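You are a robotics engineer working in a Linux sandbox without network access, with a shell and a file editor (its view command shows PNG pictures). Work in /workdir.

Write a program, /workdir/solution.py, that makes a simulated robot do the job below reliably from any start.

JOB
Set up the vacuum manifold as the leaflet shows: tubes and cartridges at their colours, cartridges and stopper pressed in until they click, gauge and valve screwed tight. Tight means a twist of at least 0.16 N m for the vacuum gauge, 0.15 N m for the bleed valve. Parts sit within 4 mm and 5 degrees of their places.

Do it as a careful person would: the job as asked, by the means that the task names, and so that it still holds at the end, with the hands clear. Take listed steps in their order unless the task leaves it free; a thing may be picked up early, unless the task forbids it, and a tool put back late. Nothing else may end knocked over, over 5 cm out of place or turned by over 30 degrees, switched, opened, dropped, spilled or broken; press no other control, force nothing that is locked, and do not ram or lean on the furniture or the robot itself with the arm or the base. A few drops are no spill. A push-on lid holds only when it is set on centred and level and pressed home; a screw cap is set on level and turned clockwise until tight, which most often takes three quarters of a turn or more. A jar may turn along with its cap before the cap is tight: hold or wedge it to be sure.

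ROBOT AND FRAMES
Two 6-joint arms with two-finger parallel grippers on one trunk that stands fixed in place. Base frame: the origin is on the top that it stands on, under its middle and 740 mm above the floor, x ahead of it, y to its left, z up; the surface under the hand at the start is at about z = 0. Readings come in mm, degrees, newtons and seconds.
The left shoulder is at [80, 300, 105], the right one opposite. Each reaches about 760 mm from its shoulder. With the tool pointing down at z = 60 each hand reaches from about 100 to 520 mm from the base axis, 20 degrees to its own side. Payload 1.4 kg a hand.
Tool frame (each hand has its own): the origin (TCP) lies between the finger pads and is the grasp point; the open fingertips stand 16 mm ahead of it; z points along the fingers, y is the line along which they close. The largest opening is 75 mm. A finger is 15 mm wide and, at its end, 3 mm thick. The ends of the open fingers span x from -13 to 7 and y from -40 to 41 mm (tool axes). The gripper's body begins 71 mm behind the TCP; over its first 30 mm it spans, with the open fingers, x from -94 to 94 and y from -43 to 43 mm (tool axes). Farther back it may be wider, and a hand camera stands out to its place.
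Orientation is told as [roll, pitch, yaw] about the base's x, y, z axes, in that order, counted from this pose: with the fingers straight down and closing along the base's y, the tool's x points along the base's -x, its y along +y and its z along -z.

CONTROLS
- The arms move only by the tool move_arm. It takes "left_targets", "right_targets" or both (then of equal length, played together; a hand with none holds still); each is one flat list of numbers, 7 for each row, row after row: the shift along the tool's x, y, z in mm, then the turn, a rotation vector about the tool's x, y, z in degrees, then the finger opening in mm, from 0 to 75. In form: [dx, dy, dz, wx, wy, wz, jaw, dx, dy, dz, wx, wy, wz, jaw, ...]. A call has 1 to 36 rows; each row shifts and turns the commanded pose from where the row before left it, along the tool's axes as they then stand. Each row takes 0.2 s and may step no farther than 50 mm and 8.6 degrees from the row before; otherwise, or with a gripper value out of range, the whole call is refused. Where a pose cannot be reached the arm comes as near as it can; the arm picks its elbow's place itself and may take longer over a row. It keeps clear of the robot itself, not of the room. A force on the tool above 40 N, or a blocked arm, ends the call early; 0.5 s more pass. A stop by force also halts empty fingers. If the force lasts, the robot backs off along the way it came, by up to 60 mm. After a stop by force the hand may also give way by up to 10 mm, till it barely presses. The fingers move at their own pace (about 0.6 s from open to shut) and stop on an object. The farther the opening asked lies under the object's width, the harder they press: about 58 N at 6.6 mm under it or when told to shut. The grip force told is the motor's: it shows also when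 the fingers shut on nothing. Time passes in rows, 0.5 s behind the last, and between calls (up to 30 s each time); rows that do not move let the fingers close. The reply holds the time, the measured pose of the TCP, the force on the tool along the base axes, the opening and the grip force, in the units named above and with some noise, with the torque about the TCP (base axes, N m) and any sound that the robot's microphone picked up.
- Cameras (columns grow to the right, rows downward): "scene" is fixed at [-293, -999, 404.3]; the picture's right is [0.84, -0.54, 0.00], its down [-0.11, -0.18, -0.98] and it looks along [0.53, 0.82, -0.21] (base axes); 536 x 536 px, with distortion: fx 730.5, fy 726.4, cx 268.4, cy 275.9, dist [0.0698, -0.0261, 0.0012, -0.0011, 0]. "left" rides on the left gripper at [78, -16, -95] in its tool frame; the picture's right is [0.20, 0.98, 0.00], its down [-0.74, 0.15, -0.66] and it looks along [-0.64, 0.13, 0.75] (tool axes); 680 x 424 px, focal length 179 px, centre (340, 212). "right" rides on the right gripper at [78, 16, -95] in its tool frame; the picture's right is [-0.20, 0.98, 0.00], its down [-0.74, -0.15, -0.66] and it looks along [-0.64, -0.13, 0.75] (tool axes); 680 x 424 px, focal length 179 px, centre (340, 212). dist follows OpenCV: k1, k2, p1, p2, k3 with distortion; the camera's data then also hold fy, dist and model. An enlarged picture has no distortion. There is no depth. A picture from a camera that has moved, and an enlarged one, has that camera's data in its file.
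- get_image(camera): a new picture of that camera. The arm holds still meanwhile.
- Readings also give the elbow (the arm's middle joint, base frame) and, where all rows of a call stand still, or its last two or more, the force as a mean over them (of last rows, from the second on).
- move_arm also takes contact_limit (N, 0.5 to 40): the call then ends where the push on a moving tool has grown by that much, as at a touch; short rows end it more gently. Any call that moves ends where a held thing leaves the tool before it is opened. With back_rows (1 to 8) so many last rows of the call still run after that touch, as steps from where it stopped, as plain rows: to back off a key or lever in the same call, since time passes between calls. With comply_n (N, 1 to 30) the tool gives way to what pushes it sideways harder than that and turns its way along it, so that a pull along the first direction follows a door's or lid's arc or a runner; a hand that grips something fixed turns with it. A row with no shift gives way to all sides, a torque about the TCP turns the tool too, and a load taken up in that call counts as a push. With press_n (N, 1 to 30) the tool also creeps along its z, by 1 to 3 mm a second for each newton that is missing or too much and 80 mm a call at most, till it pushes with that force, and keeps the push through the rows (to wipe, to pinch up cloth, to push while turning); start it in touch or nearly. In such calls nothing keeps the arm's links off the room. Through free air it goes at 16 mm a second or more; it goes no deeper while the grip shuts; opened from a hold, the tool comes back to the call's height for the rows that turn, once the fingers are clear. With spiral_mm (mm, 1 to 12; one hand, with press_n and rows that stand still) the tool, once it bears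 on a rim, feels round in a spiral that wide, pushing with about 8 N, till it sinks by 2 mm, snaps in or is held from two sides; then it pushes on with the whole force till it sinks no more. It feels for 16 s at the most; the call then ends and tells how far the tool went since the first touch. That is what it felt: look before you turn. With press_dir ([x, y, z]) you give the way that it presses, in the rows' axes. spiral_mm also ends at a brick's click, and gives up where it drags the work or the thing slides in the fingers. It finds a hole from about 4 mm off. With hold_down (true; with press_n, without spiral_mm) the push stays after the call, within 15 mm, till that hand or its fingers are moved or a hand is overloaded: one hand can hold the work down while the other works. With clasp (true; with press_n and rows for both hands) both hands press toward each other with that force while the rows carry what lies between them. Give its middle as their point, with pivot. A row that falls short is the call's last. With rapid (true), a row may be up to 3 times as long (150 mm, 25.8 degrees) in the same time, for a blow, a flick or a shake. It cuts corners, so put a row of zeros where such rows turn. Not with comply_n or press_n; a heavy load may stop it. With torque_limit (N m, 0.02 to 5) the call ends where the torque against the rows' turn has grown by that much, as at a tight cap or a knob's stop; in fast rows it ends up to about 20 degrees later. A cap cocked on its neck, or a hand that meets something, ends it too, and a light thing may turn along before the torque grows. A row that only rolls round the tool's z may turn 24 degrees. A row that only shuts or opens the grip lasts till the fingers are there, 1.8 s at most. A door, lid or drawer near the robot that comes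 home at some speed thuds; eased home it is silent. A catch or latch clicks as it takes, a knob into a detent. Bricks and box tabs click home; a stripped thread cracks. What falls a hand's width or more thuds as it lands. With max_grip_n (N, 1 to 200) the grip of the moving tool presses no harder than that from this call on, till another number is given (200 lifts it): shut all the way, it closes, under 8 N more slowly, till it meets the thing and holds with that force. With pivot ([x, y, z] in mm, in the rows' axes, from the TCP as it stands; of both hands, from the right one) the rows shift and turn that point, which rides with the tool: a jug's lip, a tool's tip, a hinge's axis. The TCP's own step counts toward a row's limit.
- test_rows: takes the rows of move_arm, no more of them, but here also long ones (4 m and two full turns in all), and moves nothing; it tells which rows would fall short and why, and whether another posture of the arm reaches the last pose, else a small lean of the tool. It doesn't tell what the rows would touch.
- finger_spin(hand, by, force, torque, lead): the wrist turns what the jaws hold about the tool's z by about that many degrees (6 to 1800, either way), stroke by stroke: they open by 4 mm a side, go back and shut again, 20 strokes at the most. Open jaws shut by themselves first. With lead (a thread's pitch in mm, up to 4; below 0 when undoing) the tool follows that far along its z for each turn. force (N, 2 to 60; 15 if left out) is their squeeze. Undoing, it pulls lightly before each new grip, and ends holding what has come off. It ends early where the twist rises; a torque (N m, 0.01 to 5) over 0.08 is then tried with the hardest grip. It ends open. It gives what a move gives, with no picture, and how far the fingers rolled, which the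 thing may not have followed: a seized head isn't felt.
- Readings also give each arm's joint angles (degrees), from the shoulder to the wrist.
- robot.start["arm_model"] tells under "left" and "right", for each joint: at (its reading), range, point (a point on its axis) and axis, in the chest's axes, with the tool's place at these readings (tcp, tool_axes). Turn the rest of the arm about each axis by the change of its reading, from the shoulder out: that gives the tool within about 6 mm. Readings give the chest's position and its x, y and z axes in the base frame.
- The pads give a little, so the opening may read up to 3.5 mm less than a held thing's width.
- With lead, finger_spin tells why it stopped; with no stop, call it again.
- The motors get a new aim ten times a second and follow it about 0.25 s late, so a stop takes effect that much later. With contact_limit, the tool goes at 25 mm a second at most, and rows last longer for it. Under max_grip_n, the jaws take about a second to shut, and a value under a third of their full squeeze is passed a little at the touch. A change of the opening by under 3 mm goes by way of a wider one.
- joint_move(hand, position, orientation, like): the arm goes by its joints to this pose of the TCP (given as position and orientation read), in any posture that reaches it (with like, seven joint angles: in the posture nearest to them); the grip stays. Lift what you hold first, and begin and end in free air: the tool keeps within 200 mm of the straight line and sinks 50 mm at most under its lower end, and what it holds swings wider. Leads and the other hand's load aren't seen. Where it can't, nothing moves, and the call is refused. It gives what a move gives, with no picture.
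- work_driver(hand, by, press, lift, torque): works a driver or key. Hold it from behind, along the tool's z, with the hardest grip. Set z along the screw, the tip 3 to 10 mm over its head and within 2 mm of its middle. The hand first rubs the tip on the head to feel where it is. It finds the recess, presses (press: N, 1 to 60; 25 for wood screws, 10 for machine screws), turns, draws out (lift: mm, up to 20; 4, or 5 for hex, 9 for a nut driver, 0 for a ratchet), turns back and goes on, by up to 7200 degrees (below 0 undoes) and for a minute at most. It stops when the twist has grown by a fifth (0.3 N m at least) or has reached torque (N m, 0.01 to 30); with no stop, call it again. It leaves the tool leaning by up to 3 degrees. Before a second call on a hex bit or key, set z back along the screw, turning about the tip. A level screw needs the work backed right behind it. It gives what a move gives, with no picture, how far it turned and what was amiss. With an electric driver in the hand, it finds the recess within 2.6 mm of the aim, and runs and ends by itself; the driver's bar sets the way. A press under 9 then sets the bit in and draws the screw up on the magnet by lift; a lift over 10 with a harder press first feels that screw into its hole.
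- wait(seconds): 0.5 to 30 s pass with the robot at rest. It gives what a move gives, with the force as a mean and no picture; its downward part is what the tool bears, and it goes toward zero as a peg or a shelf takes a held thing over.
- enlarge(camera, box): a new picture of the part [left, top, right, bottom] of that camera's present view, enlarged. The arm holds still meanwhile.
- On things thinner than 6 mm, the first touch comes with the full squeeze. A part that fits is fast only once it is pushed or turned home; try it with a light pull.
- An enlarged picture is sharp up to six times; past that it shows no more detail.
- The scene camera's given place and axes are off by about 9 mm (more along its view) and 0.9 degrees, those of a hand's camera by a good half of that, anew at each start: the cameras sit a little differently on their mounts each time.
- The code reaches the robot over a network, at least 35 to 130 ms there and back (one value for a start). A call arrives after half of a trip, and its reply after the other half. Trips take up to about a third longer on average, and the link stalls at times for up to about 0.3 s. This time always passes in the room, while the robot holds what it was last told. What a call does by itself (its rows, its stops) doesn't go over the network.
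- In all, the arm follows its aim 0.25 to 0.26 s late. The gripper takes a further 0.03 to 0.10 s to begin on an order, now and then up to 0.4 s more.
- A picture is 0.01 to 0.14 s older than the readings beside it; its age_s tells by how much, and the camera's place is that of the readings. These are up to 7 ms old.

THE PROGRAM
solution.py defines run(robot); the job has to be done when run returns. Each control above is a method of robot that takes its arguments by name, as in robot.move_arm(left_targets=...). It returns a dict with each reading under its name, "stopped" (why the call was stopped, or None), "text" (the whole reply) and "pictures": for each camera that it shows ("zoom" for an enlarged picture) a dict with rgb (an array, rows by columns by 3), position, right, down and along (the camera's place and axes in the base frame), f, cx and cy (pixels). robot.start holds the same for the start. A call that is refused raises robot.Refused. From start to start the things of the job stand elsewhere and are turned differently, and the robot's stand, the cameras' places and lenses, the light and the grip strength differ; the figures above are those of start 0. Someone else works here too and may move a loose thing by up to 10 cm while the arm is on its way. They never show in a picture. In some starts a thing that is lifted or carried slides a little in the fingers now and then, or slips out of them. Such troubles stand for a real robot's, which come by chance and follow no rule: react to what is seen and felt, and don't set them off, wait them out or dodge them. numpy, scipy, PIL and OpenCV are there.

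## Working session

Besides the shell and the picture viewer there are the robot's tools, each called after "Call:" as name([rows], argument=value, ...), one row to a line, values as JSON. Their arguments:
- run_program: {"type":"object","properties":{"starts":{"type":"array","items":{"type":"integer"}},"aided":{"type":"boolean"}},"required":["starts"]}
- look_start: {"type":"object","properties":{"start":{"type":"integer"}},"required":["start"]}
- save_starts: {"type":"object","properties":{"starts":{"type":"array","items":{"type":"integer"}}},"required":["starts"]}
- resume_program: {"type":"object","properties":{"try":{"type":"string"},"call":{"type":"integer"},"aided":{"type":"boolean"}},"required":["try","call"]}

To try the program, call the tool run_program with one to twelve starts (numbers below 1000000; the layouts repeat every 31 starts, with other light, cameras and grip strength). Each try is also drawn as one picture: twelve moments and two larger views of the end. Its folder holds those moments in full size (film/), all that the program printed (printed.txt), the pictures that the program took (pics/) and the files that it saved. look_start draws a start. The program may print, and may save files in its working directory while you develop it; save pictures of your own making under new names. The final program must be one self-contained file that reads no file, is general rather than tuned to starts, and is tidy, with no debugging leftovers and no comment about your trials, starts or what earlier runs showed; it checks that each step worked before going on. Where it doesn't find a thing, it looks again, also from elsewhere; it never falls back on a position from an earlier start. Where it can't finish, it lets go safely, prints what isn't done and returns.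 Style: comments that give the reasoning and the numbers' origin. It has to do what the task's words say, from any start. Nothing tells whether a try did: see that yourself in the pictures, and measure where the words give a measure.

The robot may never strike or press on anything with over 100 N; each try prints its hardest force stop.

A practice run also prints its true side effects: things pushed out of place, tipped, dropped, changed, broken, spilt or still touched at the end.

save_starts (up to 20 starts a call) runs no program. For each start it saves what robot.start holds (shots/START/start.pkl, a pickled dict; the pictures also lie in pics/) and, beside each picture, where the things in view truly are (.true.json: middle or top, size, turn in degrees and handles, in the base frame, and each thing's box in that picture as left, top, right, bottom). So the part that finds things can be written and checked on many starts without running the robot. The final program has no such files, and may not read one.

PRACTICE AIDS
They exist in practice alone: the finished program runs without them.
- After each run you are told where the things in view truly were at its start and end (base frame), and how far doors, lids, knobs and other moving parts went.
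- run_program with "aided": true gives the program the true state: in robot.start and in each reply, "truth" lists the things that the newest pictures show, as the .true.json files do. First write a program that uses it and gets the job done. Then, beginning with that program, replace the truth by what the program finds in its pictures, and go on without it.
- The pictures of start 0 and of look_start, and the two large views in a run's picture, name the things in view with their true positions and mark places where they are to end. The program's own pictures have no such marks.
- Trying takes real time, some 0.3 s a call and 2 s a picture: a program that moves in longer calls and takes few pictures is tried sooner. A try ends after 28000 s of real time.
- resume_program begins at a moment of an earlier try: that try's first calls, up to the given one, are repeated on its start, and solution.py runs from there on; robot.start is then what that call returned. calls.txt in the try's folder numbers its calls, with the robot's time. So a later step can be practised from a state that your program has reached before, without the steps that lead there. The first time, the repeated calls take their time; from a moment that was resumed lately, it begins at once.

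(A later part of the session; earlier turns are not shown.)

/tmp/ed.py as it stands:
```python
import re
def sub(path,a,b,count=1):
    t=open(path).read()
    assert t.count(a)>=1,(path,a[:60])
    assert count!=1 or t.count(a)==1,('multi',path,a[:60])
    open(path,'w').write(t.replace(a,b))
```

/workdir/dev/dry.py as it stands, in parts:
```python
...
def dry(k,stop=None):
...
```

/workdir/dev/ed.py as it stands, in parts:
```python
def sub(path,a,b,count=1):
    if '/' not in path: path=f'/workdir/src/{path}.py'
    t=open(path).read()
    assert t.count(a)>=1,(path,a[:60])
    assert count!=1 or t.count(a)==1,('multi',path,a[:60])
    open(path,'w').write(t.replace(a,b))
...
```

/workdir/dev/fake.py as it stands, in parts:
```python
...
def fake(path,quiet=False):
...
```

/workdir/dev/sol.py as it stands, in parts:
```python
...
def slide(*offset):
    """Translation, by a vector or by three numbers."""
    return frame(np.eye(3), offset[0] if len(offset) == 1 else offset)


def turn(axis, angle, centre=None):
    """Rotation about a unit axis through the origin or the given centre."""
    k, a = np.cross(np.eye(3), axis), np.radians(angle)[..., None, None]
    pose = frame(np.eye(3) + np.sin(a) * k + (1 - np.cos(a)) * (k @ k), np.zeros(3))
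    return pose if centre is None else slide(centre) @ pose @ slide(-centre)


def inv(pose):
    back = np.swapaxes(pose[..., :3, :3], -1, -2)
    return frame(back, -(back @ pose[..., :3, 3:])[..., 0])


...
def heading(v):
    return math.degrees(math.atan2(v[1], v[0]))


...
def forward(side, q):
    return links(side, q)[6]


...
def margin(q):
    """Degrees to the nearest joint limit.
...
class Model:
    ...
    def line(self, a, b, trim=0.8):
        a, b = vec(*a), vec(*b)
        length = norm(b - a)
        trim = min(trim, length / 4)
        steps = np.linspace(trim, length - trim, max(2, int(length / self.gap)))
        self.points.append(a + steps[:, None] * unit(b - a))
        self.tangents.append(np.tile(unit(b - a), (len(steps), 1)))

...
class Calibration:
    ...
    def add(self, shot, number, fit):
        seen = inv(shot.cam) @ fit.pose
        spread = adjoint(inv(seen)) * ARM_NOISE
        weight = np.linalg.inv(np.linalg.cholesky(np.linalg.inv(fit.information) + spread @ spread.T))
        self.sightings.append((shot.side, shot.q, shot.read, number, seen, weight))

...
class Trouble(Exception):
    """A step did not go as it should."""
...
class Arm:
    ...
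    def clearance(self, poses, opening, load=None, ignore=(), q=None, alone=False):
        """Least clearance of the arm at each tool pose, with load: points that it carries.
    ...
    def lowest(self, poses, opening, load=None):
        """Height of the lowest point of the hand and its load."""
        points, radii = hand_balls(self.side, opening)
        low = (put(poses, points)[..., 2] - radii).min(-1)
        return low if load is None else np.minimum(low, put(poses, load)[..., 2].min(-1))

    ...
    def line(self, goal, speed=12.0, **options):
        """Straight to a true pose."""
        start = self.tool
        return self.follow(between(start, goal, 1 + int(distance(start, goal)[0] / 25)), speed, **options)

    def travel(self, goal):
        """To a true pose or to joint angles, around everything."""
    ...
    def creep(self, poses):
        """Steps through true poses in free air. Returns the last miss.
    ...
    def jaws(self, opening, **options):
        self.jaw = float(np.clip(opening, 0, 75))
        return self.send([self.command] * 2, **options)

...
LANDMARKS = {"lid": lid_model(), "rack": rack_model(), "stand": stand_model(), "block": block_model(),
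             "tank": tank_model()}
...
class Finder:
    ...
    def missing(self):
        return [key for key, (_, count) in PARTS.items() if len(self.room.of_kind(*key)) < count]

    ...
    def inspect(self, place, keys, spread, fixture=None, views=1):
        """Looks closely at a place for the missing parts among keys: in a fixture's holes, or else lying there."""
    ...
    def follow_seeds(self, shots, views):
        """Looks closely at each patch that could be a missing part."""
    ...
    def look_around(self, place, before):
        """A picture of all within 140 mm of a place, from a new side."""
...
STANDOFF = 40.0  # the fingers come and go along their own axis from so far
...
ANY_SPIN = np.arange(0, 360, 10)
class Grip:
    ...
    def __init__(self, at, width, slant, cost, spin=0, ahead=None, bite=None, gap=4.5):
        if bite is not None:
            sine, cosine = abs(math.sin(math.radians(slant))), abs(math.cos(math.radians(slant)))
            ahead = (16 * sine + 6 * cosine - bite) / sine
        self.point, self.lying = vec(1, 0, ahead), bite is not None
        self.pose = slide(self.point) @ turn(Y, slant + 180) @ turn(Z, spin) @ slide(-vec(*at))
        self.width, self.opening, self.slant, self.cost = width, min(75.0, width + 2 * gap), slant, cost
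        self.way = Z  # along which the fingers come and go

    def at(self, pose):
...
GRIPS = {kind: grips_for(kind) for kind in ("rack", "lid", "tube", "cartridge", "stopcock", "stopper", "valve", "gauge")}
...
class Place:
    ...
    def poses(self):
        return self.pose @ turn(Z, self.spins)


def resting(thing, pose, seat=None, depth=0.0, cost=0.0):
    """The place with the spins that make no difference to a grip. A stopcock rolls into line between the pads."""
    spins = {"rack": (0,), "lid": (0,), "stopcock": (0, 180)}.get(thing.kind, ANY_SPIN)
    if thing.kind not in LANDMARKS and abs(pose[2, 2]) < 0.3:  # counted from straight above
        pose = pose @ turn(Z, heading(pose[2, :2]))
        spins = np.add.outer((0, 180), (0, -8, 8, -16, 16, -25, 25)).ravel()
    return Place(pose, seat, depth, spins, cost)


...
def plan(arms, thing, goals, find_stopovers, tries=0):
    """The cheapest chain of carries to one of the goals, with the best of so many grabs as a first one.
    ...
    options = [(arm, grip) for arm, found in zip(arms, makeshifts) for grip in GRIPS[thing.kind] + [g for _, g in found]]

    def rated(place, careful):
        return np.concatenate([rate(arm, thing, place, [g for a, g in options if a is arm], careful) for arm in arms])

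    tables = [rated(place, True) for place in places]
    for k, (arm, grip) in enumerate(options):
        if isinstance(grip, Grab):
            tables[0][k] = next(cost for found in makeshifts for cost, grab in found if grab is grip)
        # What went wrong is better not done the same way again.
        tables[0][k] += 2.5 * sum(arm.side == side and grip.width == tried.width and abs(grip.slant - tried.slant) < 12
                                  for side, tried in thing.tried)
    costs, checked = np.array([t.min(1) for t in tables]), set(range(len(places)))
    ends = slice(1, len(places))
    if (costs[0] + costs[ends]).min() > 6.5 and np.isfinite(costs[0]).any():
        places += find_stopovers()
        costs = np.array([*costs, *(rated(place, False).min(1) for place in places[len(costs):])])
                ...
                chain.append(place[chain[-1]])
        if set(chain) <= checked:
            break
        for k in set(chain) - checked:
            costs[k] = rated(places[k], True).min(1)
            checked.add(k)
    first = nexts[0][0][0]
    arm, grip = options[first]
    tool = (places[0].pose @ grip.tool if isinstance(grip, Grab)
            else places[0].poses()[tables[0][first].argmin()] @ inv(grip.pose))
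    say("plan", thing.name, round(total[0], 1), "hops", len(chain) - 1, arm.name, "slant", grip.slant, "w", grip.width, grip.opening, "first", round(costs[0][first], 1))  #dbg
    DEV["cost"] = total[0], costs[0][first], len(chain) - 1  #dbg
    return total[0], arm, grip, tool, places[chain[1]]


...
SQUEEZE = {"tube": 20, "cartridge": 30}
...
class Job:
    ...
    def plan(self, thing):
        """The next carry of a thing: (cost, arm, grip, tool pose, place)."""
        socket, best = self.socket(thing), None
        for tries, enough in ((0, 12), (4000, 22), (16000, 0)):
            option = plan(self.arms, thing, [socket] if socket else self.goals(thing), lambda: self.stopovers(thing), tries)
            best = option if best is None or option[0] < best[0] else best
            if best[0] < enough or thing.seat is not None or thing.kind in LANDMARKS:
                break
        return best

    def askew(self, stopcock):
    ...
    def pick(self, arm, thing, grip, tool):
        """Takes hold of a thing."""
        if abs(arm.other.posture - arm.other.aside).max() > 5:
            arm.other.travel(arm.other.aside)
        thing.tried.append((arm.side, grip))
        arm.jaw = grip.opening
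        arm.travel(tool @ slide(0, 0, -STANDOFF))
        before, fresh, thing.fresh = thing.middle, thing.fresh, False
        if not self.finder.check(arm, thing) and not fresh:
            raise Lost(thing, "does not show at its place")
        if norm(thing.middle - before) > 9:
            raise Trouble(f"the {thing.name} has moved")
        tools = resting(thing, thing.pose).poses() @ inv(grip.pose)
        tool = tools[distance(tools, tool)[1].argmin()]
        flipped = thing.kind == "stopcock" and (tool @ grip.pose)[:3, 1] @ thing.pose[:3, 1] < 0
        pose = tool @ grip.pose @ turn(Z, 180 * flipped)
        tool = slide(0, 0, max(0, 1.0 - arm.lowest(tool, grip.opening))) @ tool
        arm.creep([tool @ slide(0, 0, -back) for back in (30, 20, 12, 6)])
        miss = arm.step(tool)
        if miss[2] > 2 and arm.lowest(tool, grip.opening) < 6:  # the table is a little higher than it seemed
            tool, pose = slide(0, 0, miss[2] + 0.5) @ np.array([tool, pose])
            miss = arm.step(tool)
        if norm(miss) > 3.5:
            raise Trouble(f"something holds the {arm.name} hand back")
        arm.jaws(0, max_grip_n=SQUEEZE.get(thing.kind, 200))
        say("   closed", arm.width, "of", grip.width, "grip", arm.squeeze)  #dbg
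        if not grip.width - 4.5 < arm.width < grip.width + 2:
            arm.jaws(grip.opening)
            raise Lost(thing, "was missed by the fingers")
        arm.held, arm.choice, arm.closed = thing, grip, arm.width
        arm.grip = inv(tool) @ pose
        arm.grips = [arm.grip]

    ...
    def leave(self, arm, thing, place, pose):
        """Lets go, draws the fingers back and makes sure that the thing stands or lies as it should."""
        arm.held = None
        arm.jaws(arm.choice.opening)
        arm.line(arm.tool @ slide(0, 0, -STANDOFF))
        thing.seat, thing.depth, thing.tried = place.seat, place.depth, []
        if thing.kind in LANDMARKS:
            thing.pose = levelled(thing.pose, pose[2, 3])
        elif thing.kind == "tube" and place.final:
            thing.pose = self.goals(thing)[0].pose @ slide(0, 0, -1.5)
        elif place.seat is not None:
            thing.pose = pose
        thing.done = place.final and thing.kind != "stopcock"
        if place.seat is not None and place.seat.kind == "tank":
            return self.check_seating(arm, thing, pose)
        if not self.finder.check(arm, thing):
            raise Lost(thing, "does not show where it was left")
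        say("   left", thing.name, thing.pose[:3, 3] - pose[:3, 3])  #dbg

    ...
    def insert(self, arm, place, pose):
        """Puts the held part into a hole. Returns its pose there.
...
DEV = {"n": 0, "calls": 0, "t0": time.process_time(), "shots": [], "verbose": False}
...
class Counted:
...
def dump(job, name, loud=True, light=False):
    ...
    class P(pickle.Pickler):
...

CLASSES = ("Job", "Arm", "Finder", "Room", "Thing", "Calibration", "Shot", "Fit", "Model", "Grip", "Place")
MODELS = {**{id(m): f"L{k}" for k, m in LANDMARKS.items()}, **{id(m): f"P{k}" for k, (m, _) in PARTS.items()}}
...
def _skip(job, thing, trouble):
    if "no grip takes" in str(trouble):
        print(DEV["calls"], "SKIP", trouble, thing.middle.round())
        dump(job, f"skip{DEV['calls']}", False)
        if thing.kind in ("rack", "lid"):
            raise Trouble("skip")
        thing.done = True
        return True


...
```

```bash
cd /workdir && sed -n 346,674p src/g_find.py
```

```text
    def holes(self, kind):
        """Where parts of a kind can stand before they are used: (fixture, pose, depth)."""
        stand, block = self.room.one("stand"), self.room.one("block")
        if kind in ("tube", "cartridge"):
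            return [(stand, stand.pose @ slide(x, 24 if kind == "tube" else -24, STAND_FLOOR), STAND_TOP - STAND_FLOOR)
                    for x in STAND_HOLES] if stand else []
        if block is None:
            return []
        if kind in POCKETS:
            return [(block, block.pose @ slide(*POCKETS[kind], BLOCK_TOP - 10), 10.0)]
        return [(block, block.pose @ slide(x, y, BLOCK_TOP - 19), 19.0) for (x, y, _), _ in block.model.marks]

    def sockets(self, kind, colour):
        """Where a part belongs: (fixture, pose, depth)."""
        fixture = self.room.one("rack" if kind == "tube" else "lid")
        if fixture is None:
            return []
        x = PORTS[COLOURS.index(colour)] if colour else None
        if kind == "tube":
            holes = [((x, PORT_Y, RACK_FLOOR), TANK_TOP - TANK_FLOOR - RACK_FLOOR - 8)]
        elif kind in THREADS:
            holes = [((*THREADS[kind], LID_TOP - 10), 10.0)]
        elif kind == "cartridge":
            holes = [((x, PORT_Y, LID_TOP - 19 + SOCKET), 8.0)]
        else:
            holes = [((x, PORT_Y, LID_TOP - 19), 19.0) for x in (PORTS[5:] if kind == "stopper" else PORTS[:5])]
        return [(fixture, fixture.pose @ slide(*tip), depth) for tip, depth in holes]

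    def tops(self):
        """The flat tops that a part could lie on, from the highest down: (thing, height)."""
        return sorted(((t, t.pose[2, 3] + top) for kind, top in TOPS.items() for t in self.room.of_kind(kind)),
                      key=lambda pair: -pair[1])

    def support(self, point):
        """Height of what lies under a point."""
        return next((top for thing, top in self.tops()
                     if (abs(put(inv(thing.pose), point))[:2] < thing.model.bulk[0][1][:2]).all()), 0.0)

    def landing(self, shot, uv, height):
        """Where a pixel's sight line is so high above what lies under it."""
        for _, top in self.tops():
            if self.support(shot.on_plane(uv, top + height)) == top:
                return shot.on_plane(uv, top + height)
        return shot.on_plane(uv, height)

    def seeds(self, shots):
        """Patches like those of the missing parts that no known thing explains: [paint, place, views]."""
        patches = [PARTS[key][0].patch for key in self.missing()]
        known = [put(t.pose, p) for t in self.room.things if t.kind not in LANDMARKS for p in t.model.pieces]
        known += [put(t.pose, corners((x - 13, y - 7, z), (x + 13, y + 7, z + 1))) for t in self.room.things
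                  if t.kind in ("lid", "rack") for (x, y, z), _ in t.model.marks]
        fixtures = [put(t.pose, p) for t, _ in self.tops() for p in t.model.pieces]
        seeds = []
        for shot in shots:
            explained, grey = shot.robot | silhouette(shot, known, 3), silhouette(shot, fixtures, 2)
            ground = cv2.blur((shot.mask("table") | grey).astype("f"), (int(shot.f / 6),) * 2)
            for paint in {patch[0] for patch in patches}:
                for uv, area in zip(*shot.blobs(paint, 8, grey if paint in ("black", "white") else None)):
                    place = self.landing(shot, uv, 10)
                    local = put(inv(shot.cam), place)
                    size = area * (local[2] / shot.f) ** 2 * local[2] / norm(local)
                    if (any(p == paint and 0.3 < size / usual < 2 for p, _, usual in patches)
                            and not shot.sample(explained, uv) and shot.sample(ground, uv) > 0.35
                            and norm(local) < 2.2 * shot.cam[2, 3] and self.room.open_at(place)):
                        same = [s for s in seeds if s[0] == paint and norm(s[1] - place) < 17]
                        if same:
                            same[0][1] += (place - same[0][1]) / (same[0][2] + 1)
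                            same[0][2] += 1
                        else:
                            seeds.append([paint, place, 1])
            shot.cache.clear()
        return sorted(seeds, key=lambda s: -s[2])

    def identify(self, shot, key, place=None):
        """Seeks a part in a picture: standing in a hole, or lying near the place. Returns it or None."""
        model, found = PARTS[key][0], []
        for fixture, pose, depth in self.holes(key[0]) + [s for s in self.sockets(*key) if s[0].done]:
            if self.room.vacant(pose) and shot.sees(put(pose, [(0, 0, model.length * 0.7)]), 10)[0] and (
                    paint_score(model, shot, pose) > 0.3 if model.paints else True):
                found.append((fit_part(model, shot, [pose], 4, seated=True), fixture, depth))
        if place is not None:
            paint, z, _ = model.patch
            uv, area = shot.blobs(paint, 0.15 * (shot.f / 30) ** 2 / 9)
            gaps = norm(shot.on_plane(uv, place[2]) - place, axis=1)
            for k in [k for k in np.argsort(-area) if gaps[k] < 30][:2]:
                guesses = []
                for rest in model.rests:
                    spot = put(rest, (0, 0, z))
                    yaws = np.arange(0, 360, 12 if abs(rest[2, 2]) < 0.9 else 360)
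                    guesses += list(slide(self.landing(shot, uv[k], spot[2])) @ turn(Z, yaws) @ slide(-spot) @ rest)
                guesses = np.array(guesses)
                if model.paints:
                    guesses = guesses[np.argsort(-paint_score(model, shot, guesses))[:14]]
                found.append((fit_part(model, shot, guesses, 9, loose=2), None, 0.0))
        for fit, fixture, depth in sorted(found, key=lambda f: -f[0].good - 0.5 * f[0].paint)[:2]:
            self.show(f"{key}", model, shot, fit)  #dbg
            thing = Thing(key[0], model, fit.pose, key[1])
            thing.seat, thing.depth = fixture, depth
            if (convincing(fit, fixture is not None and key[1] is not None) and thing.middle[2] > self.support(thing.middle)
                    and all(norm(t.middle - thing.middle) > 10 for t in self.room.things)):
                return thing
        return None

    def nearest_arm(self, place):
        return min([a for a in self.arms if a.held is None] or self.arms, key=lambda a: norm(place - arm_base(a.side)))

    def inspect(self, place, keys, spread, fixture=None, views=1):
        """Looks closely at a place for the missing parts among keys: in a fixture's holes, or else lying there."""
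        arm, before, lying = self.nearest_arm(place), [], fixture is None
        points = place + corners((-spread, -spread, 0), (spread, spread, 15))
        for _ in range(views):
            if not set(keys) & set(self.missing()):
                return
            # The bands of standing parts show from the front, not from above.
            ray, along = place - (arm.tool @ arm.eye)[:3, 3], -Z if lying else unit(X - Z)
            if before or self.in_view(arm, points) < 1 or norm(ray) > 340 or angle_between(ray, along) > 30:
                try:
                    self.look_at(arm, points, 220, before, along)
                except Trouble:
                    return
            if not lying:  # measured from the same posture, its holes are where they show
                self.check_large(arm, fixture, 12)
            shot = self.screen(arm.zoom(points, 5))
            shot.pale = 0.55 if not lying and fixture.seat else 1.0
            before.append(shot.cam[:3, 3])
            for key in keys:
                thing = self.identify(shot, key, place if lying else None) if key in self.missing() else None
                if thing is not None:
                    self.room.things.append(thing)
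                    if lying:
                        return

    def follow_seeds(self, shots, views):
        """Looks closely at each patch that could be a missing part."""
        for paint, place, count in self.seeds(shots):
            keys = [key for key in self.missing() if PARTS[key][0].patch[0] == paint]
            taken = bulk_distance(place[None], np.zeros(1), [b for t in self.room.things if t.kind not in LANDMARKS
                                                             for b in t.bulk()])[0] < 4
            if keys and not taken and min(norm(place - arm_base(a.side)) for a in self.arms) < 740:
                say("seed", paint, place.round(), count)  #dbg
                self.inspect(place, keys[::-1], 60, None, views)

    def find_parts(self, shots, views):
        """Looks into the fixtures' holes, then at each patch that could be a missing part."""
        for kinds, height in ((("tube",), 80), (("cartridge",), 55), (("gauge", "valve"), 30)):
            holes = [hole for kind in kinds for hole in self.holes(kind)]
            if holes:
                self.inspect(np.mean([pose[:3, 3] for _, pose, _ in holes], 0) + height * Z,
                             [key for key in PARTS if key[0] in kinds], 100, holes[0][0], views + (kinds[0] == "tube"))
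        self.room.chart(self.overview)
        self.follow_seeds(shots, views)

    def find_all(self):
        """Surveys the table until everything is found, each time from more sides."""
        for views in (1, 2, 3):
            tiles = self.sweep() if self.overview else self.survey()
            if self.room.one("tank") is None and self.calibration.sightings:
                self.find_tank()
            self.find_parts(tiles, views)
            self.recalibrate(self.overview)
            self.room.chart(self.overview)
            if not self.missing() and all(self.room.one(kind) for kind in LANDMARKS):
                return
            print("missing", self.missing(), [k for k in LANDMARKS if not self.room.one(k)])  #dbg

    # Things that have been moved or dropped

    def look_again(self, thing):
        """Looks at a thing's place from up to two other sides. Returns whether it is there."""
        arm = self.nearest_arm(thing.middle)
        before, large = [(arm.tool @ arm.eye)[:3, 3]], thing.kind in LANDMARKS
        points = put(thing.pose, np.vstack(thing.model.pieces)[::3])
        for _ in range(2):
            try:
                self.look_at(arm, points, 260 if large else 190, before, -Z if thing.seat is None else unit(X - 1.5 * Z))
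            except Trouble:
                break
            before.append((arm.tool @ arm.eye)[:3, 3])
            if self.check(arm, thing, 12):
                thing.fresh = True
                return True
        return False

    def look_around(self, place, before):
        """A picture of all within 140 mm of a place, from a new side."""
        arm, points = self.nearest_arm(place), place + corners((-140, -140, 0), (140, 140, 1))
        self.look_at(arm, place + (points - place) * 0.7, 300, before)
        shot = arm.zoom(points, 0)
        shot.robot = arm.robot_mask(shot)
        before.append(shot.cam[:3, 3])
        return arm, shot

    def search_large(self, thing):
        """Finds a large thing again by its marks."""
        before, tank = [], self.room.one("tank")
        for _ in range(3):
            arm, shot = self.look_around(thing.middle * (1, 1, 0), before)
            for seat, z in ((None, 0.0), (tank, TANK_FLOOR if thing.kind == "rack" else TANK_TOP - LID_LIP)):
                for guess in poses_from_marks(thing.model, shot, z):
                    fit = fit_landmark(thing.model, shot, guess, 10)
                    if fit.good > 0.6 and (seat is None or norm(fit.pose[:2, 3] - tank.pose[:2, 3]) < 40):
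                        self.relocate(thing, levelled(fit.pose, z))
                        thing.landmark, thing.seat, thing.depth = None, seat, seat and TANK_TOP - z or 0.0
                        if self.check_large(arm, thing) or self.look_again(thing):
                            return self.room.chart(self.overview + [shot])

    def refind(self, thing, dropped):
        """Finds a thing again: at its place, around it, then anywhere."""
        seat = thing.seat
        if seat is not None and seat.kind != "tank" and not self.look_again(seat):
            self.search_large(seat)
        if not dropped and self.look_again(thing):
            return
        thing.done = False
        if thing.kind in LANDMARKS:
            return self.search_large(thing)
        self.room.things.remove(thing)
        place, key, before = thing.middle * (1, 1, 0), (thing.kind, thing.colour), []
        place[2] = self.support(place) + 10
        for fixture, pose, _ in self.holes(thing.kind) + self.sockets(*key):
            if norm(pose[:2, 3] - thing.pose[:2, 3]) < 12:  # it may have slid into the hole under it
                self.inspect(put(pose, (0, 0, thing.model.length - 20)), [key], 40, fixture, 2)
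        for views in (1, 2):
            if key in self.missing():
                with contextlib.suppress(Trouble):
                    self.follow_seeds([self.look_around(place, before)[1]], views)
            self.inspect(place, [key], 60, None, views)
        if key in self.missing():
            self.find_all()

    # Things that are being worked with

    def check_large(self, arm, thing, slack=6.0):
        """Measures a large thing anew from where the hand is. Returns its fit, or None if it does not show there."""
        seen = self.sight(arm, thing, slack)
        if seen:
            shot, fit = seen
            if thing.landmark is None or distance(fit.pose, thing.pose)[0] > 4:
                height = thing.pose[2, 3] if thing.landmark is None else self.calibration.heights[thing.landmark]
                self.relocate(thing, levelled(fit.pose, height))
                self.register(thing, height)
            self.calibration.add(shot, thing.landmark, fit)
            say("   residual", self.recalibrate()[-1].round(1))  #dbg
            self.recalibrate()
        return seen and fit

    def check(self, arm, thing, slack=6.0):
        """Measures a resting thing anew from where the hand is. Returns whether it is still there."""
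        if thing.kind in LANDMARKS:
            return bool(self.check_large(arm, thing, slack))
        seated = thing.seat is not None and bool(self.check_large(arm, thing.seat, slack))
        shot = self.screen(arm.zoom(bounds(thing.model, thing.pose), slack + 6), thing)
        guesses, banded = [thing.pose], seated and thing.colour is not None
        shot.pale = 0.55 if thing.seat is not None and thing.colour else 1.0
        if thing.seat is None and abs(thing.pose[2, 2]) < 0.8:
            axes = rest_axes(thing.model, thing.pose)
            guesses += [axes @ turn(Z, a) @ inv(axes) @ thing.pose for a in (-7, 7)]
        elif thing.kind == "stopcock":
            guesses += [thing.pose @ turn(Z, a) for a in (-9, 9)]
        fit = fit_part(thing.model, shot, guesses, slack, 2.0, seated)
        if thing.kind == "stopcock":
            poses = fit.pose @ turn(Z, vec(0, 180))
            evidence = [lever_evidence(thing.model, shot, pose) for pose in poses]
            say("   lever", np.round(evidence, 1), "yaw", round(heading(fit.pose[:3, 0]), 1))  #dbg
            fit.pose = poses[int(evidence[1] > evidence[0] + 1)]
            fit.paint = max(fit.paint, float(paint_score(thing.model, shot, fit.pose)))
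        self.show(thing.name, thing.model, shot, fit)  #dbg
        if convincing(fit, banded):
            say("   moved by", fit.pose[:3, 3] - thing.pose[:3, 3], "tilt", angle_between(fit.pose[:3, 2], thing.pose[:3, 2]).round(1))  #dbg
            thing.pose = fit.pose
        return convincing(fit, banded)

    def check_grip(self, arm, shot=None):
        """Measures how the held thing sits in the fingers. Returns whether it shows there.

        Fits that agree are averaged; one that tells of a slip has to be clearly the better one.
        """
        thing, tool, point = arm.held, arm.tool, arm.choice.point
        shot = shot or self.screen(arm.zoom(bounds(thing.model, tool @ arm.grip), 8), thing)
        # The pads fix it along y; it can slide along them and swing between them.
        axes, before, fits = tool @ slide(point), tool @ arm.grips[0], []
        spread = sigmas(1.2, 0.5, 1.2, 1, 3, 4 if thing.kind in LANDMARKS else 1.5)

        def change(fit):
            box = bounds(thing.model, EYE)
            return norm(put(fit.pose, box) - put(tool @ arm.grip, box), axis=1).max() * bool(arm.grips[1:])

        for swings, slips, count in (((0, -2.5, 2.5, -5, 5), (0,), 5),
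                                     ((0, -5, 5, -10, 10, -16, 16, -24, 24, -33, 33), (0, 3, -3, -7, -12), 4)):
            guesses = [axes @ turn(Y, a) @ inv(axes) @ before @ slide(0, 0, d) for a in swings for d in slips]
            tries = sorted((shifted(thing.model, shot, g, 8) + (g,) for g in guesses), key=lambda t: -t[0])
            fits += [refine(thing.model, [shot], start, guess, spread, axes, (6, 4, 3, 2, 2))
                     for _, start, guess in [(0, tool @ arm.grip, before)] + tries[:count]]
            best = max(fits, key=lambda f: f.good - min(0.02 * change(f), 0.12) - 0.002 * sum(distance(f.pose, before)))
            if best.good > 0.7:
                break
        self.show("held " + thing.name, thing.model, shot, best)  #dbg
        if best.count < 25 or best.good < 0.5:
            return False
        delta = log6(slide(-point) @ inv(tool) @ best.pose @ inv(arm.grip) @ slide(point))  #dbg
        say("   grip changed", delta[:3], np.degrees(delta[3:]), "tip", best.pose[:3, 3] - put(tool, arm.grip[:3, 3]), "SLIP" * int(change(best) > 3))  #dbg
        seen = inv(tool) @ best.pose
        arm.grips = [seen, seen] if change(best) > 3 else arm.grips + [seen]
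        arm.grip = seen @ exp6(log6(inv(seen) @ np.array(arm.grips[1:])).mean(0))
        thing.pose = tool @ arm.grip
        return True

    def take_aim(self, arm, seat, pose):
        """Measures the held part and its hole in one close picture. Returns the pose as it shows there."""
        thing = arm.held
        under = [t for t in self.room.of_kind("stopcock")
                 if thing.kind == "cartridge" and t.seat is seat and norm(t.pose[:2, 3] - pose[:2, 3]) < 6]
        points = np.vstack([bounds(thing.model, thing.pose), put(pose, corners((-25, -25, -25 * len(under)), (25, 25, 0)))])
        shot = self.screen(arm.zoom(points, 6), thing, seat, *under)
        self.check_grip(arm, shot)
        shot.screens += [hull(put(inv(shot.cam) @ thing.pose, piece)) for piece in thing.model.pieces]
        fit = refine(seat.model, [shot], seat.pose, seat.pose, sigmas(0.8, 0.8, 0.6, 0.2, 0.2, 0.3),
                     reaches=(6, 4, 3, 2, 2))
        self.show("aim " + seat.name, seat.model, shot, fit)  #dbg
        seen = fit.pose @ inv(seat.pose) @ pose if fit.good > 0.6 else pose
        say("   aim changed", seen[:3, 3] - pose[:3, 3])  #dbg
        for stopcock in under:  # it stands a little loosely in its port
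            guess = frame(stopcock.pose[:3, :3], seen[:3, 3] - SOCKET * Z)
            fit = refine(stopcock.model, [shot], guess, guess, sigmas(0.6, 0.6, 0.4, 0.4, 0.4, 3), reaches=(6, 4, 3, 2, 2))
            self.show("aim stopcock", stopcock.model, shot, fit)  #dbg
            say("   socket changed", put(fit.pose, SOCKET * Z) - seen[:3, 3])  #dbg
            if fit.count > 20 and fit.good > 0.6:
                seen = frame(seen[:3, :3], put(fit.pose, SOCKET * Z))
        return seen
```

```bash
cd /workdir && cat dev/ed.py dev/fake.py dev/dry.py dev/build.py && ls runs | tail -30
```

```text
def sub(path,a,b,count=1):
    if '/' not in path: path=f'/workdir/src/{path}.py'
    t=open(path).read()
    assert t.count(a)>=1,(path,a[:60])
    assert count!=1 or t.count(a)==1,('multi',path,a[:60])
    open(path,'w').write(t.replace(a,b))
def between(path,a,b,new):
    path=f'/workdir/src/{path}.py'; s=open(path).read()
    i=s.index(a); j=s.index(b,i) if b else len(s)
    open(path,'w').write(s[:i]+new+s[j:])
"""Kinematic dry run of the job on a found.pkl: vision stubbed."""
import sys; sys.path.insert(0,'/workdir/dev')
from off import *
import os,time,traceback
os.makedirs('/tmp/w/fake',exist_ok=True); os.chdir('/tmp/w/fake')
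class Refused(Exception): pass
class Fake:
    Refused=Refused; start={}
    def __init__(s,job):
        s.job=job; s.pose={a.name:a.command for a in job.arms}; s.w={a.name:a.width for a in job.arms}; s.strokes=0; s.rows=0
    def move_arm(s,**kw):
        name='left' if 'left_targets' in kw else 'right'; rows=np.reshape(kw[name+'_targets'],(-1,7)); stopped=None
        arm=[a for a in s.job.arms if a.name==name][0]
        assert len(rows)<=36
        if 'torque_limit' in kw:
            s.strokes+=1
            if s.strokes%11==0: rows=rows[:3]; stopped='torque'
        for r in rows:
            assert norm(r[:3])<=50 and norm(r[3:6])<=8.6,r
            s.pose[name]=s.pose[name]@exp6(np.r_[r[:3],np.radians(r[3:6])]); s.rows+=1
            if margin(inverse(arm.side,s.pose[name]))<-10: print('   UNREACHABLE',DEV['calls'],inverse(arm.side,s.pose[name])); break
        s.w[name]=rows[-1,6] if rows[-1,6]>0 else getattr(s,'width',0)
        out=dict(stopped=stopped,text='heard: snap' if arm.held is not None and arm.held.kind in('stopper','cartridge') and s.snap else '',time=0)
        for a in s.job.arms:
            p=s.pose[a.name]; q=np.nan_to_num(inverse(a.side,p))
            out.update({a.name+'_position':p[:3,3],a.name+'_orientation':Rotation.from_matrix((p@inv(TOOL_DOWN))[:3,:3]).as_euler('xyz',degrees=True),
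              a.name+'_joint angles':np.insert(q,2,0),a.name+'_width':s.w[a.name],a.name+'_grasp_force':50,a.name+'_contact_force':[0,0,0],a.name+'_ft_torque':[0,0,.4]})
        return out
    snap=True
def fake(path,quiet=False):
    job=load(path)[0]; DEV['calls']=0
    if os.path.exists('say.txt'): os.remove('say.txt')
    f=Fake(job); r=Counted(f)
    for a in job.arms: a.robot=r; a.note=lambda *a: None
    F=job.finder
    F.check=lambda *a,**k: True; F.check_grip=lambda *a,**k: True; F.check_large=lambda arm,t,*a: Fit(t.pose); F.take_aim=lambda arm,seat,pose: pose
    F.refind=lambda *a: None; F.missing=lambda: []
    pick=job.pick
    def p(arm,thing,grip,tool):
        f.width=grip.width-1
        if not quiet or DEV.get('cost',0)>7: print(f"  {DEV['calls']} {thing.name} cost {DEV.get('cost',0):.1f} {arm.name} slant {grip.slant:.0f} w {grip.width:.0f} at",thing.middle.round())
        DEV['cost']=0
        return pick(arm,thing,grip,tool)
    job.pick=p
    DEV['mark']=lambda *a: None; sol.dump=lambda *a,**k: None
    t=time.time()
    try:
        job.choose_asides(); job.assemble(); job.withdraw()
    except Trouble as e: print('STOP',e)
    print(path.split('/')[-2],'calls',DEV['calls'],'rows',f.rows,'cpu',round(time.time()-t))
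    return job
if __name__=='__main__':
    for r in sys.argv[1:]:
        if r!='-q': fake('/workdir/runs/'+r+('' if r.endswith('pkl') else '/found.pkl'),'-q' in sys.argv)
import sys; sys.path.insert(0,'/workdir/dev')
from off import *
import os,time; os.chdir('/tmp/w')
sol.say=lambda *a: None
RUNS={0:'017_start0',9:'017_start9',15:'017_start15',**{k:f'025_start{k}' for k in (1,2,3)}}
for p in sorted(glob.glob('/workdir/runs/*/found.pkl')):
    r=p.split('/')[-2]
    if int(r[:3])>=26: RUNS[int(r.split('start')[1])%31]=r
def diag(job,t,pl=None):
    pl=pl or resting(t,t.pose,t.seat,t.depth); out=[]
    for arm in job.arms:
        for g in GRIPS[t.kind]:
            tools=pl.poses()@inv(g.pose); st=stages(tools,pl.depth)
            m=margin(inverse(arm.side,st)).min(0); low=arm.lowest(tools,g.opening)
            gap=arm.clearance(st.reshape(-1,4,4),g.opening,ignore=(t,),alone=True).reshape(5,-1)
            for k in range(len(m)):
                if low[k]>-6 and tools[k,2,2]<.1: out.append((min((m[k]-3)/2,gap[:,k].min()-1.2,low[k]-.3),arm.name[0],int(g.slant),int(pl.spins[k]),'m',round(float(m[k])),'gap',gap[:3,k].round().astype(int).tolist(),'low',round(float(low[k]),1)))
    return max(out,key=lambda o:o[0]) if out else None
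def dry(k,stop=None):
    job=load('/workdir/runs/'+RUNS[k]+'/found.pkl')[0]; job.room.fill_clutter()
    for a in job.arms: a.aside=PARK
    if job.room.one('tank') is None: return
    job.choose_asides(); out=[]
    for kinds in STEPS:
      todo=sorted([t for t in job.room.things if t.kind in kinds],key=lambda t:t.seat is None); late=[]
      for t in todo:
            if stop and stop(t): return job,t
            for hop in range(4):
                t0=time.time(); cost,arm,grip,tool,place=job.plan(t)
                if arm is None:
                    if t not in late and t is not todo[-1]: late.append(t); todo.append(t); break
                    print(k,'FAIL',t.name,t.middle.round(),'hd',round(heading(t.pose[:3,2]))); place=job.goals(t)[0]
                elif hop==0 and (cost>13 or isinstance(grip,Grab)): out.append(f"{t.kind[:5]}({t.middle[0]:.0f},{t.middle[1]:.0f}) {cost:.0f}"+(f" G{DEV['cost'][1]:.0f}" if isinstance(grip,Grab) else '')+f" {time.time()-t0:.0f}s")
                t.pose,t.seat,t.depth=place.pose,place.seat,place.depth
                if place.final: t.done=True;break
    print(k,'; '.join(out),flush=True)
if __name__=='__main__':
    for k in map(int,sys.argv[1:] or sorted(RUNS)): dry(k)
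import glob,sys,re
final='final' in sys.argv
out=[]
for f in sorted(glob.glob('/workdir/src/[a-z]_*.py')):
    if final and f.endswith('_dev.py'):continue
    t=open(f).read()
    if final:t=''.join(l for l in t.splitlines(True) if '#dbg' not in l)
    out.append(t.strip('\n')+'\n')
s='\n\n'.join(out)
open('/workdir/dev/sol.py','w').write(s)
if final or 'run' in sys.argv:open('/workdir/solution.py','w').write(s)
013_start15
013_start9
014_start10
015_start10
016_start10
017_start0
017_start15
017_start9
018_start9
019_start9
020_start9
021_start9
022_start9
023_start9
024_start9
025_start1
025_start2
025_start3
025_start4
025_start5
025_start6
026_start10
026_start11
026_start12
026_start13
026_start4
026_start5
026_start6
026_start7
026_start8
```

```bash
cd /workdir && cat > /tmp/w/e1.py <<'EOF'
import sys; sys.path.insert(0,'/workdir/dev')
from ed import *
sub('h_plan','''        self.way = Z  # along which the fingers come and go
''','''        self.tool, self.way = inv(self.pose), Z  # the tool as the thing has it, and along what the fingers come and go
''')
sub('h_plan','''    if thing.kind not in LANDMARKS and abs(pose[2, 2]) < 0.3:  # counted from straight above
        pose = pose @ turn(Z, heading(pose[2, :2]))
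        spins = np.add.outer((0, 180), (0, -8, 8, -16, 16, -25, 25)).ravel()
''','''    if abs(pose[2, 2]) < 0.9:  # counted from straight above
        pose = pose @ turn(Z, heading(pose[2, :2]))
        spins = np.add.outer((0, 180), (0, -8, 8, -16, 16, -25, 25)).ravel() if abs(pose[2, 2]) < 0.3 else ANY_SPIN
''')
sub('h_plan','''            tables[0][k] = next(cost for''','''            tables[0][k] = 3 + next(cost for''')
sub('h_plan','''    tool = (places[0].pose @ grip.tool if isinstance(grip, Grab)
            else places[0].poses()[tables[0][first].argmin()] @ inv(grip.pose))
''','''    tool = places[0].poses()[tables[0][first].argmin()] @ grip.tool
''')
sub('j_job','''            if best[0] < enough or thing.seat is not None or thing.kind in LANDMARKS:
                break
        return best
''','''            if best[0] < enough + 7 * (thing.kind == "cartridge") or thing.seat is not None or thing.kind in LANDMARKS:
                break
        if best[1] is None:
            thing.tried.append((0, GRIPS[thing.kind][0]))  # other things first: they may be in the way
            raise Trouble(f"no grip takes the {thing.name}")
        return best[1:]
''')
sub('j_job','''"""The next carry of a thing: (cost, arm, grip, tool pose, place)."""''','''"""The next carry of a thing: (arm, grip, tool pose, place). A lying cartridge always takes two."""''')
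sub('j_job','''        arm.travel(tool @ slide(0, 0, -STANDOFF))
        before''','''        arm.travel(tool @ slide(-STANDOFF * grip.way))
        before''')
sub('j_job','''        tools = resting(thing, thing.pose).poses() @ inv(grip.pose)
''','''        tools = resting(thing, thing.pose).poses() @ grip.tool
''')
sub('j_job','''        arm.creep([tool @ slide(0, 0, -back) for back in (30, 20, 12, 6)])''','''        arm.creep([tool @ slide(-back * grip.way) for back in (30, 20, 12, 6)])''')
sub('j_job','''        arm.jaws(0, max_grip_n=SQUEEZE.get(thing.kind, 200))
''','''        arm.jaws(0, max_grip_n=SQUEEZE.get(thing.kind, 200 if grip.width else 30))
''')
sub('j_job','''        if not grip.width - 4.5 < arm.width < grip.width + 2:
''','''        if not (grip.width - 4.5 < arm.width < grip.width + 2 if grip.width else arm.width > 2.5):
''')
sub('j_job','''arm.closed = thing, grip, arm.width
''','''arm.closed = thing, grip, min(arm.width, grip.width + 5)
''')
sub('j_job','''        arm.line(arm.tool @ slide(0, 0, -STANDOFF))
''','''        arm.line(arm.tool @ slide(-STANDOFF * arm.choice.way))
''')
sub('g_find','''        thing, tool, point = arm.held, arm.tool, arm.choice.point
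        shot = shot or''','''        thing, tool, point = arm.held, arm.tool, arm.choice.point
        if isinstance(arm.choice, Grab):  # it may sit anyhow, and is only laid down again
            return False
        shot = shot or''')
sub('g_find','''            if key in self.missing():
                with contextlib.suppress(Trouble):
                    self.follow_seeds([self.look_around(place, before)[1]], views)
            self.inspect(place, [key], 60, None, views)
''','''            self.inspect(place, [key], 60, None, views)
            if key in self.missing():
                with contextlib.suppress(Trouble):
                    self.follow_seeds([self.look_around(place, before)[1]], views)
''')
sub('y_dev','"Grip", "Place")','"Grip", "Grab", "Place")')
sub('/workdir/dev/fake.py','''        f.width=grip.width-1
        if not quiet or DEV.get('cost',0)>7: print(f"  {DEV['calls']} {thing.name} cost {DEV.get('cost',0):.1f}''','''        f.width=(grip.width or 15)-1; c=DEV.get('cost',(0,))[0]
        if not quiet or c>10: print(f"  {DEV['calls']} {thing.name} cost {c:.1f}''')
sub('/workdir/dev/fake.py',"DEV['cost']=0","DEV['cost']=(0,)")
sub('/workdir/dev/dry.py',"t0=time.time(); cost,arm,grip,tool,place=job.plan(t)","""t0=time.time()
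                try: arm,grip,tool,place=job.plan(t); cost=DEV['cost'][0]
                except Trouble: arm=None""")
sub('z_dev','''    if "no grip takes" in str(trouble):''','''    if "no grip takes" in str(trouble) and len(thing.tried) > 1:''')
EOF
python3 /tmp/w/e1.py && python3 dev/build.py && (timeout 550 python3 dev/fake.py -q 026_start4 026_start6 026_start7 026_start8 > /tmp/w/f1.txt 2>&1 & timeout 550 python3 dev/fake.py -q 017_start9 026_start10 026_start11 026_start13 > /tmp/w/f2.txt 2>&1; wait; cat /tmp/w/f1.txt /tmp/w/f2.txt)
```

```text
numpy/linalg/_linalg.py:2431: RuntimeWarning: invalid value encountered in det
  r = _umath_linalg.det(a, signature=signature)
   UNREACHABLE 450 [ 71.2   nan   nan   nan 124.2  49.8]
Traceback (most recent call last):
  File "/workdir/dev/fake.py", line 54, in <module>
    if r!='-q': fake('/workdir/runs/'+r+('' if r.endswith('pkl') else '/found.pkl'),'-q' in sys.argv)
                ~~~~^^^^^^^^^^^^^^^^^^^^^^^^^^^^^^^^^^^^^^^^^^^^^^^^^^^^^^^^^^^^^^^^^^^^^^^^^^^^^^^^^
  File "/workdir/dev/fake.py", line 48, in fake
    job.choose_asides(); job.assemble(); job.withdraw()
                         ~~~~~~~~~~~~^^
  File "/workdir/dev/sol.py", line 2757, in assemble
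    self.complete(kinds)
    ~~~~~~~~~~~~~^^^^^^^
  File "/workdir/dev/sol.py", line 2728, in complete
    self.advance(thing)
    ~~~~~~~~~~~~^^^^^^^
  File "/workdir/dev/sol.py", line 2668, in advance
    return thing.done or self.face_front(thing, socket)
                         ~~~~~~~~~~~~~~~^^^^^^^^^^^^^^^
  File "/workdir/dev/sol.py", line 2639, in face_front
    self.pick(arm, thing, grip, thing.pose @ inv(grip.pose))
    ~~~~~~~~~^^^^^^^^^^^^^^^^^^^^^^^^^^^^^^^^^^^^^^^^^^^^^^^
  File "/workdir/dev/fake.py", line 43, in p
    return pick(arm,thing,grip,tool)
  File "/workdir/dev/sol.py", line 2416, in pick
    arm.other.travel(arm.other.aside)
    ~~~~~~~~~~~~~~~~^^^^^^^^^^^^^^^^^
  File "/workdir/dev/sol.py", line 1318, in travel
    reply = self.follow(forward(self.side, dense), 40.0, still=2)
  File "/workdir/dev/sol.py", line 1302, in follow
    return self.send(list(rows) + [rows[-1]] * still, **options)
           ~~~~~~~~~^^^^^^^^^^^^^^^^^^^^^^^^^^^^^^^^^^^^^^^^^^^^
  File "/workdir/dev/sol.py", line 1266, in send
    gaps, twists = distance(commands[:-1], commands[1:])
                   ~~~~~~~~^^^^^^^^^^^^^^^^^^^^^^^^^^^^^
  File "/workdir/dev/sol.py", line 126, in distance
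    x = log6(inv(a) @ b)
  File "/workdir/dev/sol.py", line 75, in log6
    return np.concatenate([pose[..., :3, 3], Rotation.from_matrix(pose[..., :3, :3]).as_rotvec()], -1)
                                             ~~~~~~~~~~~~~~~~~~~~^^^^^^^^^^^^^^^^^^^
  File "scipy/spatial/transform/_rotation.pyx", line 1159, in scipy.spatial.transform._rotation.Rotation.from_matrix
numpy.linalg.LinAlgError: SVD did not converge
224 no grip takes the gauge
225 SKIP no grip takes the gauge [152. -24.  25.]
  225 stopcock cost 11.7 left slant 0 w 0 at [457. 123.   7.]
  271 stopcock cost 11.9 left slant 0 w 0 at [471. 177.   5.]
  376 stopcock cost 11.2 left slant 0 w 0 at [219. 344.   7.]
  497 green cartridge cost 19.1 right slant 115 w 16 at [ 379. -240.    8.]
  513 green cartridge cost 12.1 left slant 62 w 16 at [156. 162.   9.]
  531 yellow cartridge cost 27.9 left slant 0 w 0 at [430.  25.   8.]
  546 yellow cartridge cost 12.5 left slant 62 w 16 at [220. 289.   9.]
546 the left arm has no clear way
  546 purple cartridge cost 26.8 right slant 0 w 0 at [347. -39.   8.]
  581 yellow cartridge cost 15.0 left slant 62 w 16 at [220. 289.   9.]
017_start9 calls 602 rows 2889 cpu 145
  304 stopcock cost 11.5 right slant 92 w 22 at [ 521. -223.    6.]
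  352 stopcock cost 11.5 right slant 0 w 0 at [ 153. -282.    7.]
  408 stopcock cost 21.1 right slant 0 w 0 at [247. -55.   7.]
  501 stopper cost 12.6 right slant 0 w 0 at [ 133. -362.    7.]
  572 purple cartridge cost 17.3 right slant 0 w 0 at [ 347. -211.    9.]
  604 yellow cartridge cost 15.6 right slant 127 w 16 at [346. -91.   9.]
  638 green cartridge cost 11.0 right slant -50 w 16 at [ 365. -320.    9.]
648 the right arm has no clear way
  655 green cartridge cost 13.5 right slant -50 w 16 at [ 333. -345.    9.]
026_start10 calls 676 rows 3817 cpu 83
  288 stopcock cost 22.2 left slant 0 w 0 at [427. -66.   7.]
  376 stopper cost 12.6 right slant 0 w 0 at [ 136. -278.    7.]
  442 stopcock cost 12.1 right slant 0 w 0 at [ 539. -299.    6.]
459 the right arm has no clear way
459 the right arm has no clear way
459 the right arm has no clear way
467 the right arm has no clear way
  573 yellow cartridge cost 18.1 right slant 0 w 0 at [ 367. -153.    9.]
026_start11 calls 627 rows 3508 cpu 90
  210 valve cost 15.0 right slant 0 w 0 at [ 358. -198.   13.]
  325 stopcock cost 10.2 left slant 103 w 22 at [179.  13.   7.]
326 the left arm has no clear way
  441 stopcock cost 21.8 left slant 0 w 0 at [498.   6.   7.]
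450 the left arm has no clear way
451 the left arm has no clear way
452 the left arm has no clear way
  460 stopcock cost 10.8 left slant 0 w 0 at [179.  13.   7.]
468 the left arm has no clear way
468 the left arm has no clear way
468 the left arm has no clear way
468 the left arm has no clear way
STOP the left arm has no clear way
026_start13 calls 468 rows 2825 cpu 78
```

```bash
cd /workdir && cat > /tmp/w/d1.py <<'EOF'
import sys; sys.path.insert(0,'/workdir/dev')
from fake import *
import fake as fk, traceback
route=Arm.route
def r(self,goal):
    try: return route(self,goal)
    except Trouble:
        st=self.posture; ld=self.load
        q=np.array([st,goal]); P=forward(self.side,q)
        print('   NOWAY',[f.name for f in traceback.extract_stack()[-5:-1]],'held',self.held and self.held.name,'w',self.width,'\n      q',q.round().tolist(),'m',margin(q).round(1),'gap',self.clearance(P,self.width,ld,q=q).round(1),'noload',self.clearance(P,self.width,None,q=q).round(1),'low',self.lowest(P,self.width,ld).round(1),'pos',P[:,:3,3].round().tolist())
        dump0(sol.DEV['job'],f"/tmp/w/noway_{sys.argv[1]}_{DEV['calls']}",False); pickle.dump((self.side,goal),open(f"/tmp/w/noway_{sys.argv[1]}_{DEV['calls']}.goal",'wb'))
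        raise
Arm.route=r
dump0=sol.dump
ca=Job.choose_asides
def c(self): sol.DEV['job']=self; ca(self)
Job.choose_asides=c
for k in sys.argv[1:]: fake('/workdir/runs/'+k+'/found.pkl',True)
EOF
(timeout 550 python3 /tmp/w/d1.py 026_start13  > /tmp/w/f1.txt 2>&1 & timeout 550 python3 /tmp/w/d1.py 026_start11 > /tmp/w/f2.txt 2>&1; wait; cat /tmp/w/f1.txt /tmp/w/f2.txt | cut -c1-260)
```

```text
  210 valve cost 15.0 right slant 0 w 0 at [ 358. -198.   13.]
  325 stopcock cost 10.2 left slant 103 w 22 at [179.  13.   7.]
   NOWAY ['advance', 'p', 'pick', 'travel'] held None w 34.8 
      q [[-75.0, -30.0, 95.0, 70.0, 90.0, -0.0], [68.0, 9.0, 108.0, 60.0, 103.0, 80.0]] m [18. 28.] gap [40.   9.6] noload [40.   9.6] low [274.3  41.1] pos [[118.0, 516.0, 291.0], [174.0, 12.0, 58.0]]
Traceback (most recent call last):
  File "/tmp/w/d1.py", line 6, in r
    try: return route(self,goal)
                ~~~~~^^^^^^^^^^^
  File "/workdir/dev/sol.py", line 1243, in route
    raise Trouble(f"the {self.name} arm has no clear way")
sol.Trouble: the left arm has no clear way

During handling of the above exception, another exception occurred:

Traceback (most recent call last):
  File "/tmp/w/d1.py", line 18, in <module>
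    for k in sys.argv[1:]: fake('/workdir/runs/'+k+'/found.pkl',True)
                           ~~~~^^^^^^^^^^^^^^^^^^^^^^^^^^^^^^^^^^^^^^
  File "/workdir/dev/fake.py", line 48, in fake
    job.choose_asides(); job.assemble(); job.withdraw()
                         ~~~~~~~~~~~~^^
  File "/workdir/dev/sol.py", line 2757, in assemble
    self.complete(kinds)
    ~~~~~~~~~~~~~^^^^^^^
  File "/workdir/dev/sol.py", line 2728, in complete
    self.advance(thing)
    ~~~~~~~~~~~~^^^^^^^
  File "/workdir/dev/sol.py", line 2670, in advance
    self.pick(arm, thing, grip, tool)
    ~~~~~~~~~^^^^^^^^^^^^^^^^^^^^^^^^
  File "/workdir/dev/fake.py", line 43, in p
    return pick(arm,thing,grip,tool)
  File "/workdir/dev/sol.py", line 2419, in pick
    arm.travel(tool @ slide(-STANDOFF * grip.way))
    ~~~~~~~~~~^^^^^^^^^^^^^^^^^^^^^^^^^^^^^^^^^^^^
  File "/workdir/dev/sol.py", line 1315, in travel
    path = self.route(q)
  File "/tmp/w/d1.py", line 11, in r
    dump0(sol.DEV['job'],f"/tmp/w/noway_{sys.argv[1]}_{DEV['calls']}",False); pickle.dump((self.side,goal),open(f"/tmp/w/noway_{sys.argv[1]}_{DEV['calls']}.goal",'wb'))
    ~~~~~^^^^^^^^^^^^^^^^^^^^^^^^^^^^^^^^^^^^^^^^^^^^^^^^^^^^^^^^^^^^^^^^^^^
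  File "/workdir/dev/sol.py", line 2869, in dump
    P(f).dump((job, DEV["calls"], DEV["n"]))
    ~~~~~~~~~^^^^^^^^^^^^^^^^^^^^^^^^^^^^^^^
AttributeError: Can't get local object 'fake.<locals>.<lambda>'
  288 stopcock cost 22.2 left slant 0 w 0 at [427. -66.   7.]
  376 stopper cost 12.6 right slant 0 w 0 at [ 136. -278.    7.]
  442 stopcock cost 12.1 right slant 0 w 0 at [ 539. -299.    6.]
   NOWAY ['advance', 'p', 'pick', 'travel'] held None w 36.0 
      q [[49.0, -3.0, 131.0, 69.0, 74.0, 35.0], [132.0, -13.0, 143.0, 65.0, 114.0, -56.0]] m [18.6 22.7] gap [30.8 29.3] noload [30.8 29.3] low [42.8 37.4] pos [[95.0, -151.0, 61.0], [63.0, -152.0, 54.0]]
Traceback (most recent call last):
  File "/tmp/w/d1.py", line 6, in r
    try: return route(self,goal)
                ~~~~~^^^^^^^^^^^
  File "/workdir/dev/sol.py", line 1243, in route
    raise Trouble(f"the {self.name} arm has no clear way")
sol.Trouble: the right arm has no clear way

During handling of the above exception, another exception occurred:

Traceback (most recent call last):
  File "/tmp/w/d1.py", line 18, in <module>
    for k in sys.argv[1:]: fake('/workdir/runs/'+k+'/found.pkl',True)
                           ~~~~^^^^^^^^^^^^^^^^^^^^^^^^^^^^^^^^^^^^^^
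  File "/workdir/dev/fake.py", line 48, in fake
    job.choose_asides(); job.assemble(); job.withdraw()
                         ~~~~~~~~~~~~^^
  File "/workdir/dev/sol.py", line 2757, in assemble
    self.complete(kinds)
    ~~~~~~~~~~~~~^^^^^^^
  File "/workdir/dev/sol.py", line 2728, in complete
    self.advance(thing)
    ~~~~~~~~~~~~^^^^^^^
  File "/workdir/dev/sol.py", line 2670, in advance
    self.pick(arm, thing, grip, tool)
    ~~~~~~~~~^^^^^^^^^^^^^^^^^^^^^^^^
  File "/workdir/dev/fake.py", line 43, in p
    return pick(arm,thing,grip,tool)
  File "/workdir/dev/sol.py", line 2419, in pick
    arm.travel(tool @ slide(-STANDOFF * grip.way))
    ~~~~~~~~~~^^^^^^^^^^^^^^^^^^^^^^^^^^^^^^^^^^^^
  File "/workdir/dev/sol.py", line 1315, in travel
    path = self.route(q)
  File "/tmp/w/d1.py", line 11, in r
    dump0(sol.DEV['job'],f"/tmp/w/noway_{sys.argv[1]}_{DEV['calls']}",False); pickle.dump((self.side,goal),open(f"/tmp/w/noway_{sys.argv[1]}_{DEV['calls']}.goal",'wb'))
    ~~~~~^^^^^^^^^^^^^^^^^^^^^^^^^^^^^^^^^^^^^^^^^^^^^^^^^^^^^^^^^^^^^^^^^^^
  File "/workdir/dev/sol.py", line 2869, in dump
    P(f).dump((job, DEV["calls"], DEV["n"]))
    ~~~~~~~~~^^^^^^^^^^^^^^^^^^^^^^^^^^^^^^^
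AttributeError: Can't get local object 'fake.<locals>.<lambda>'
```

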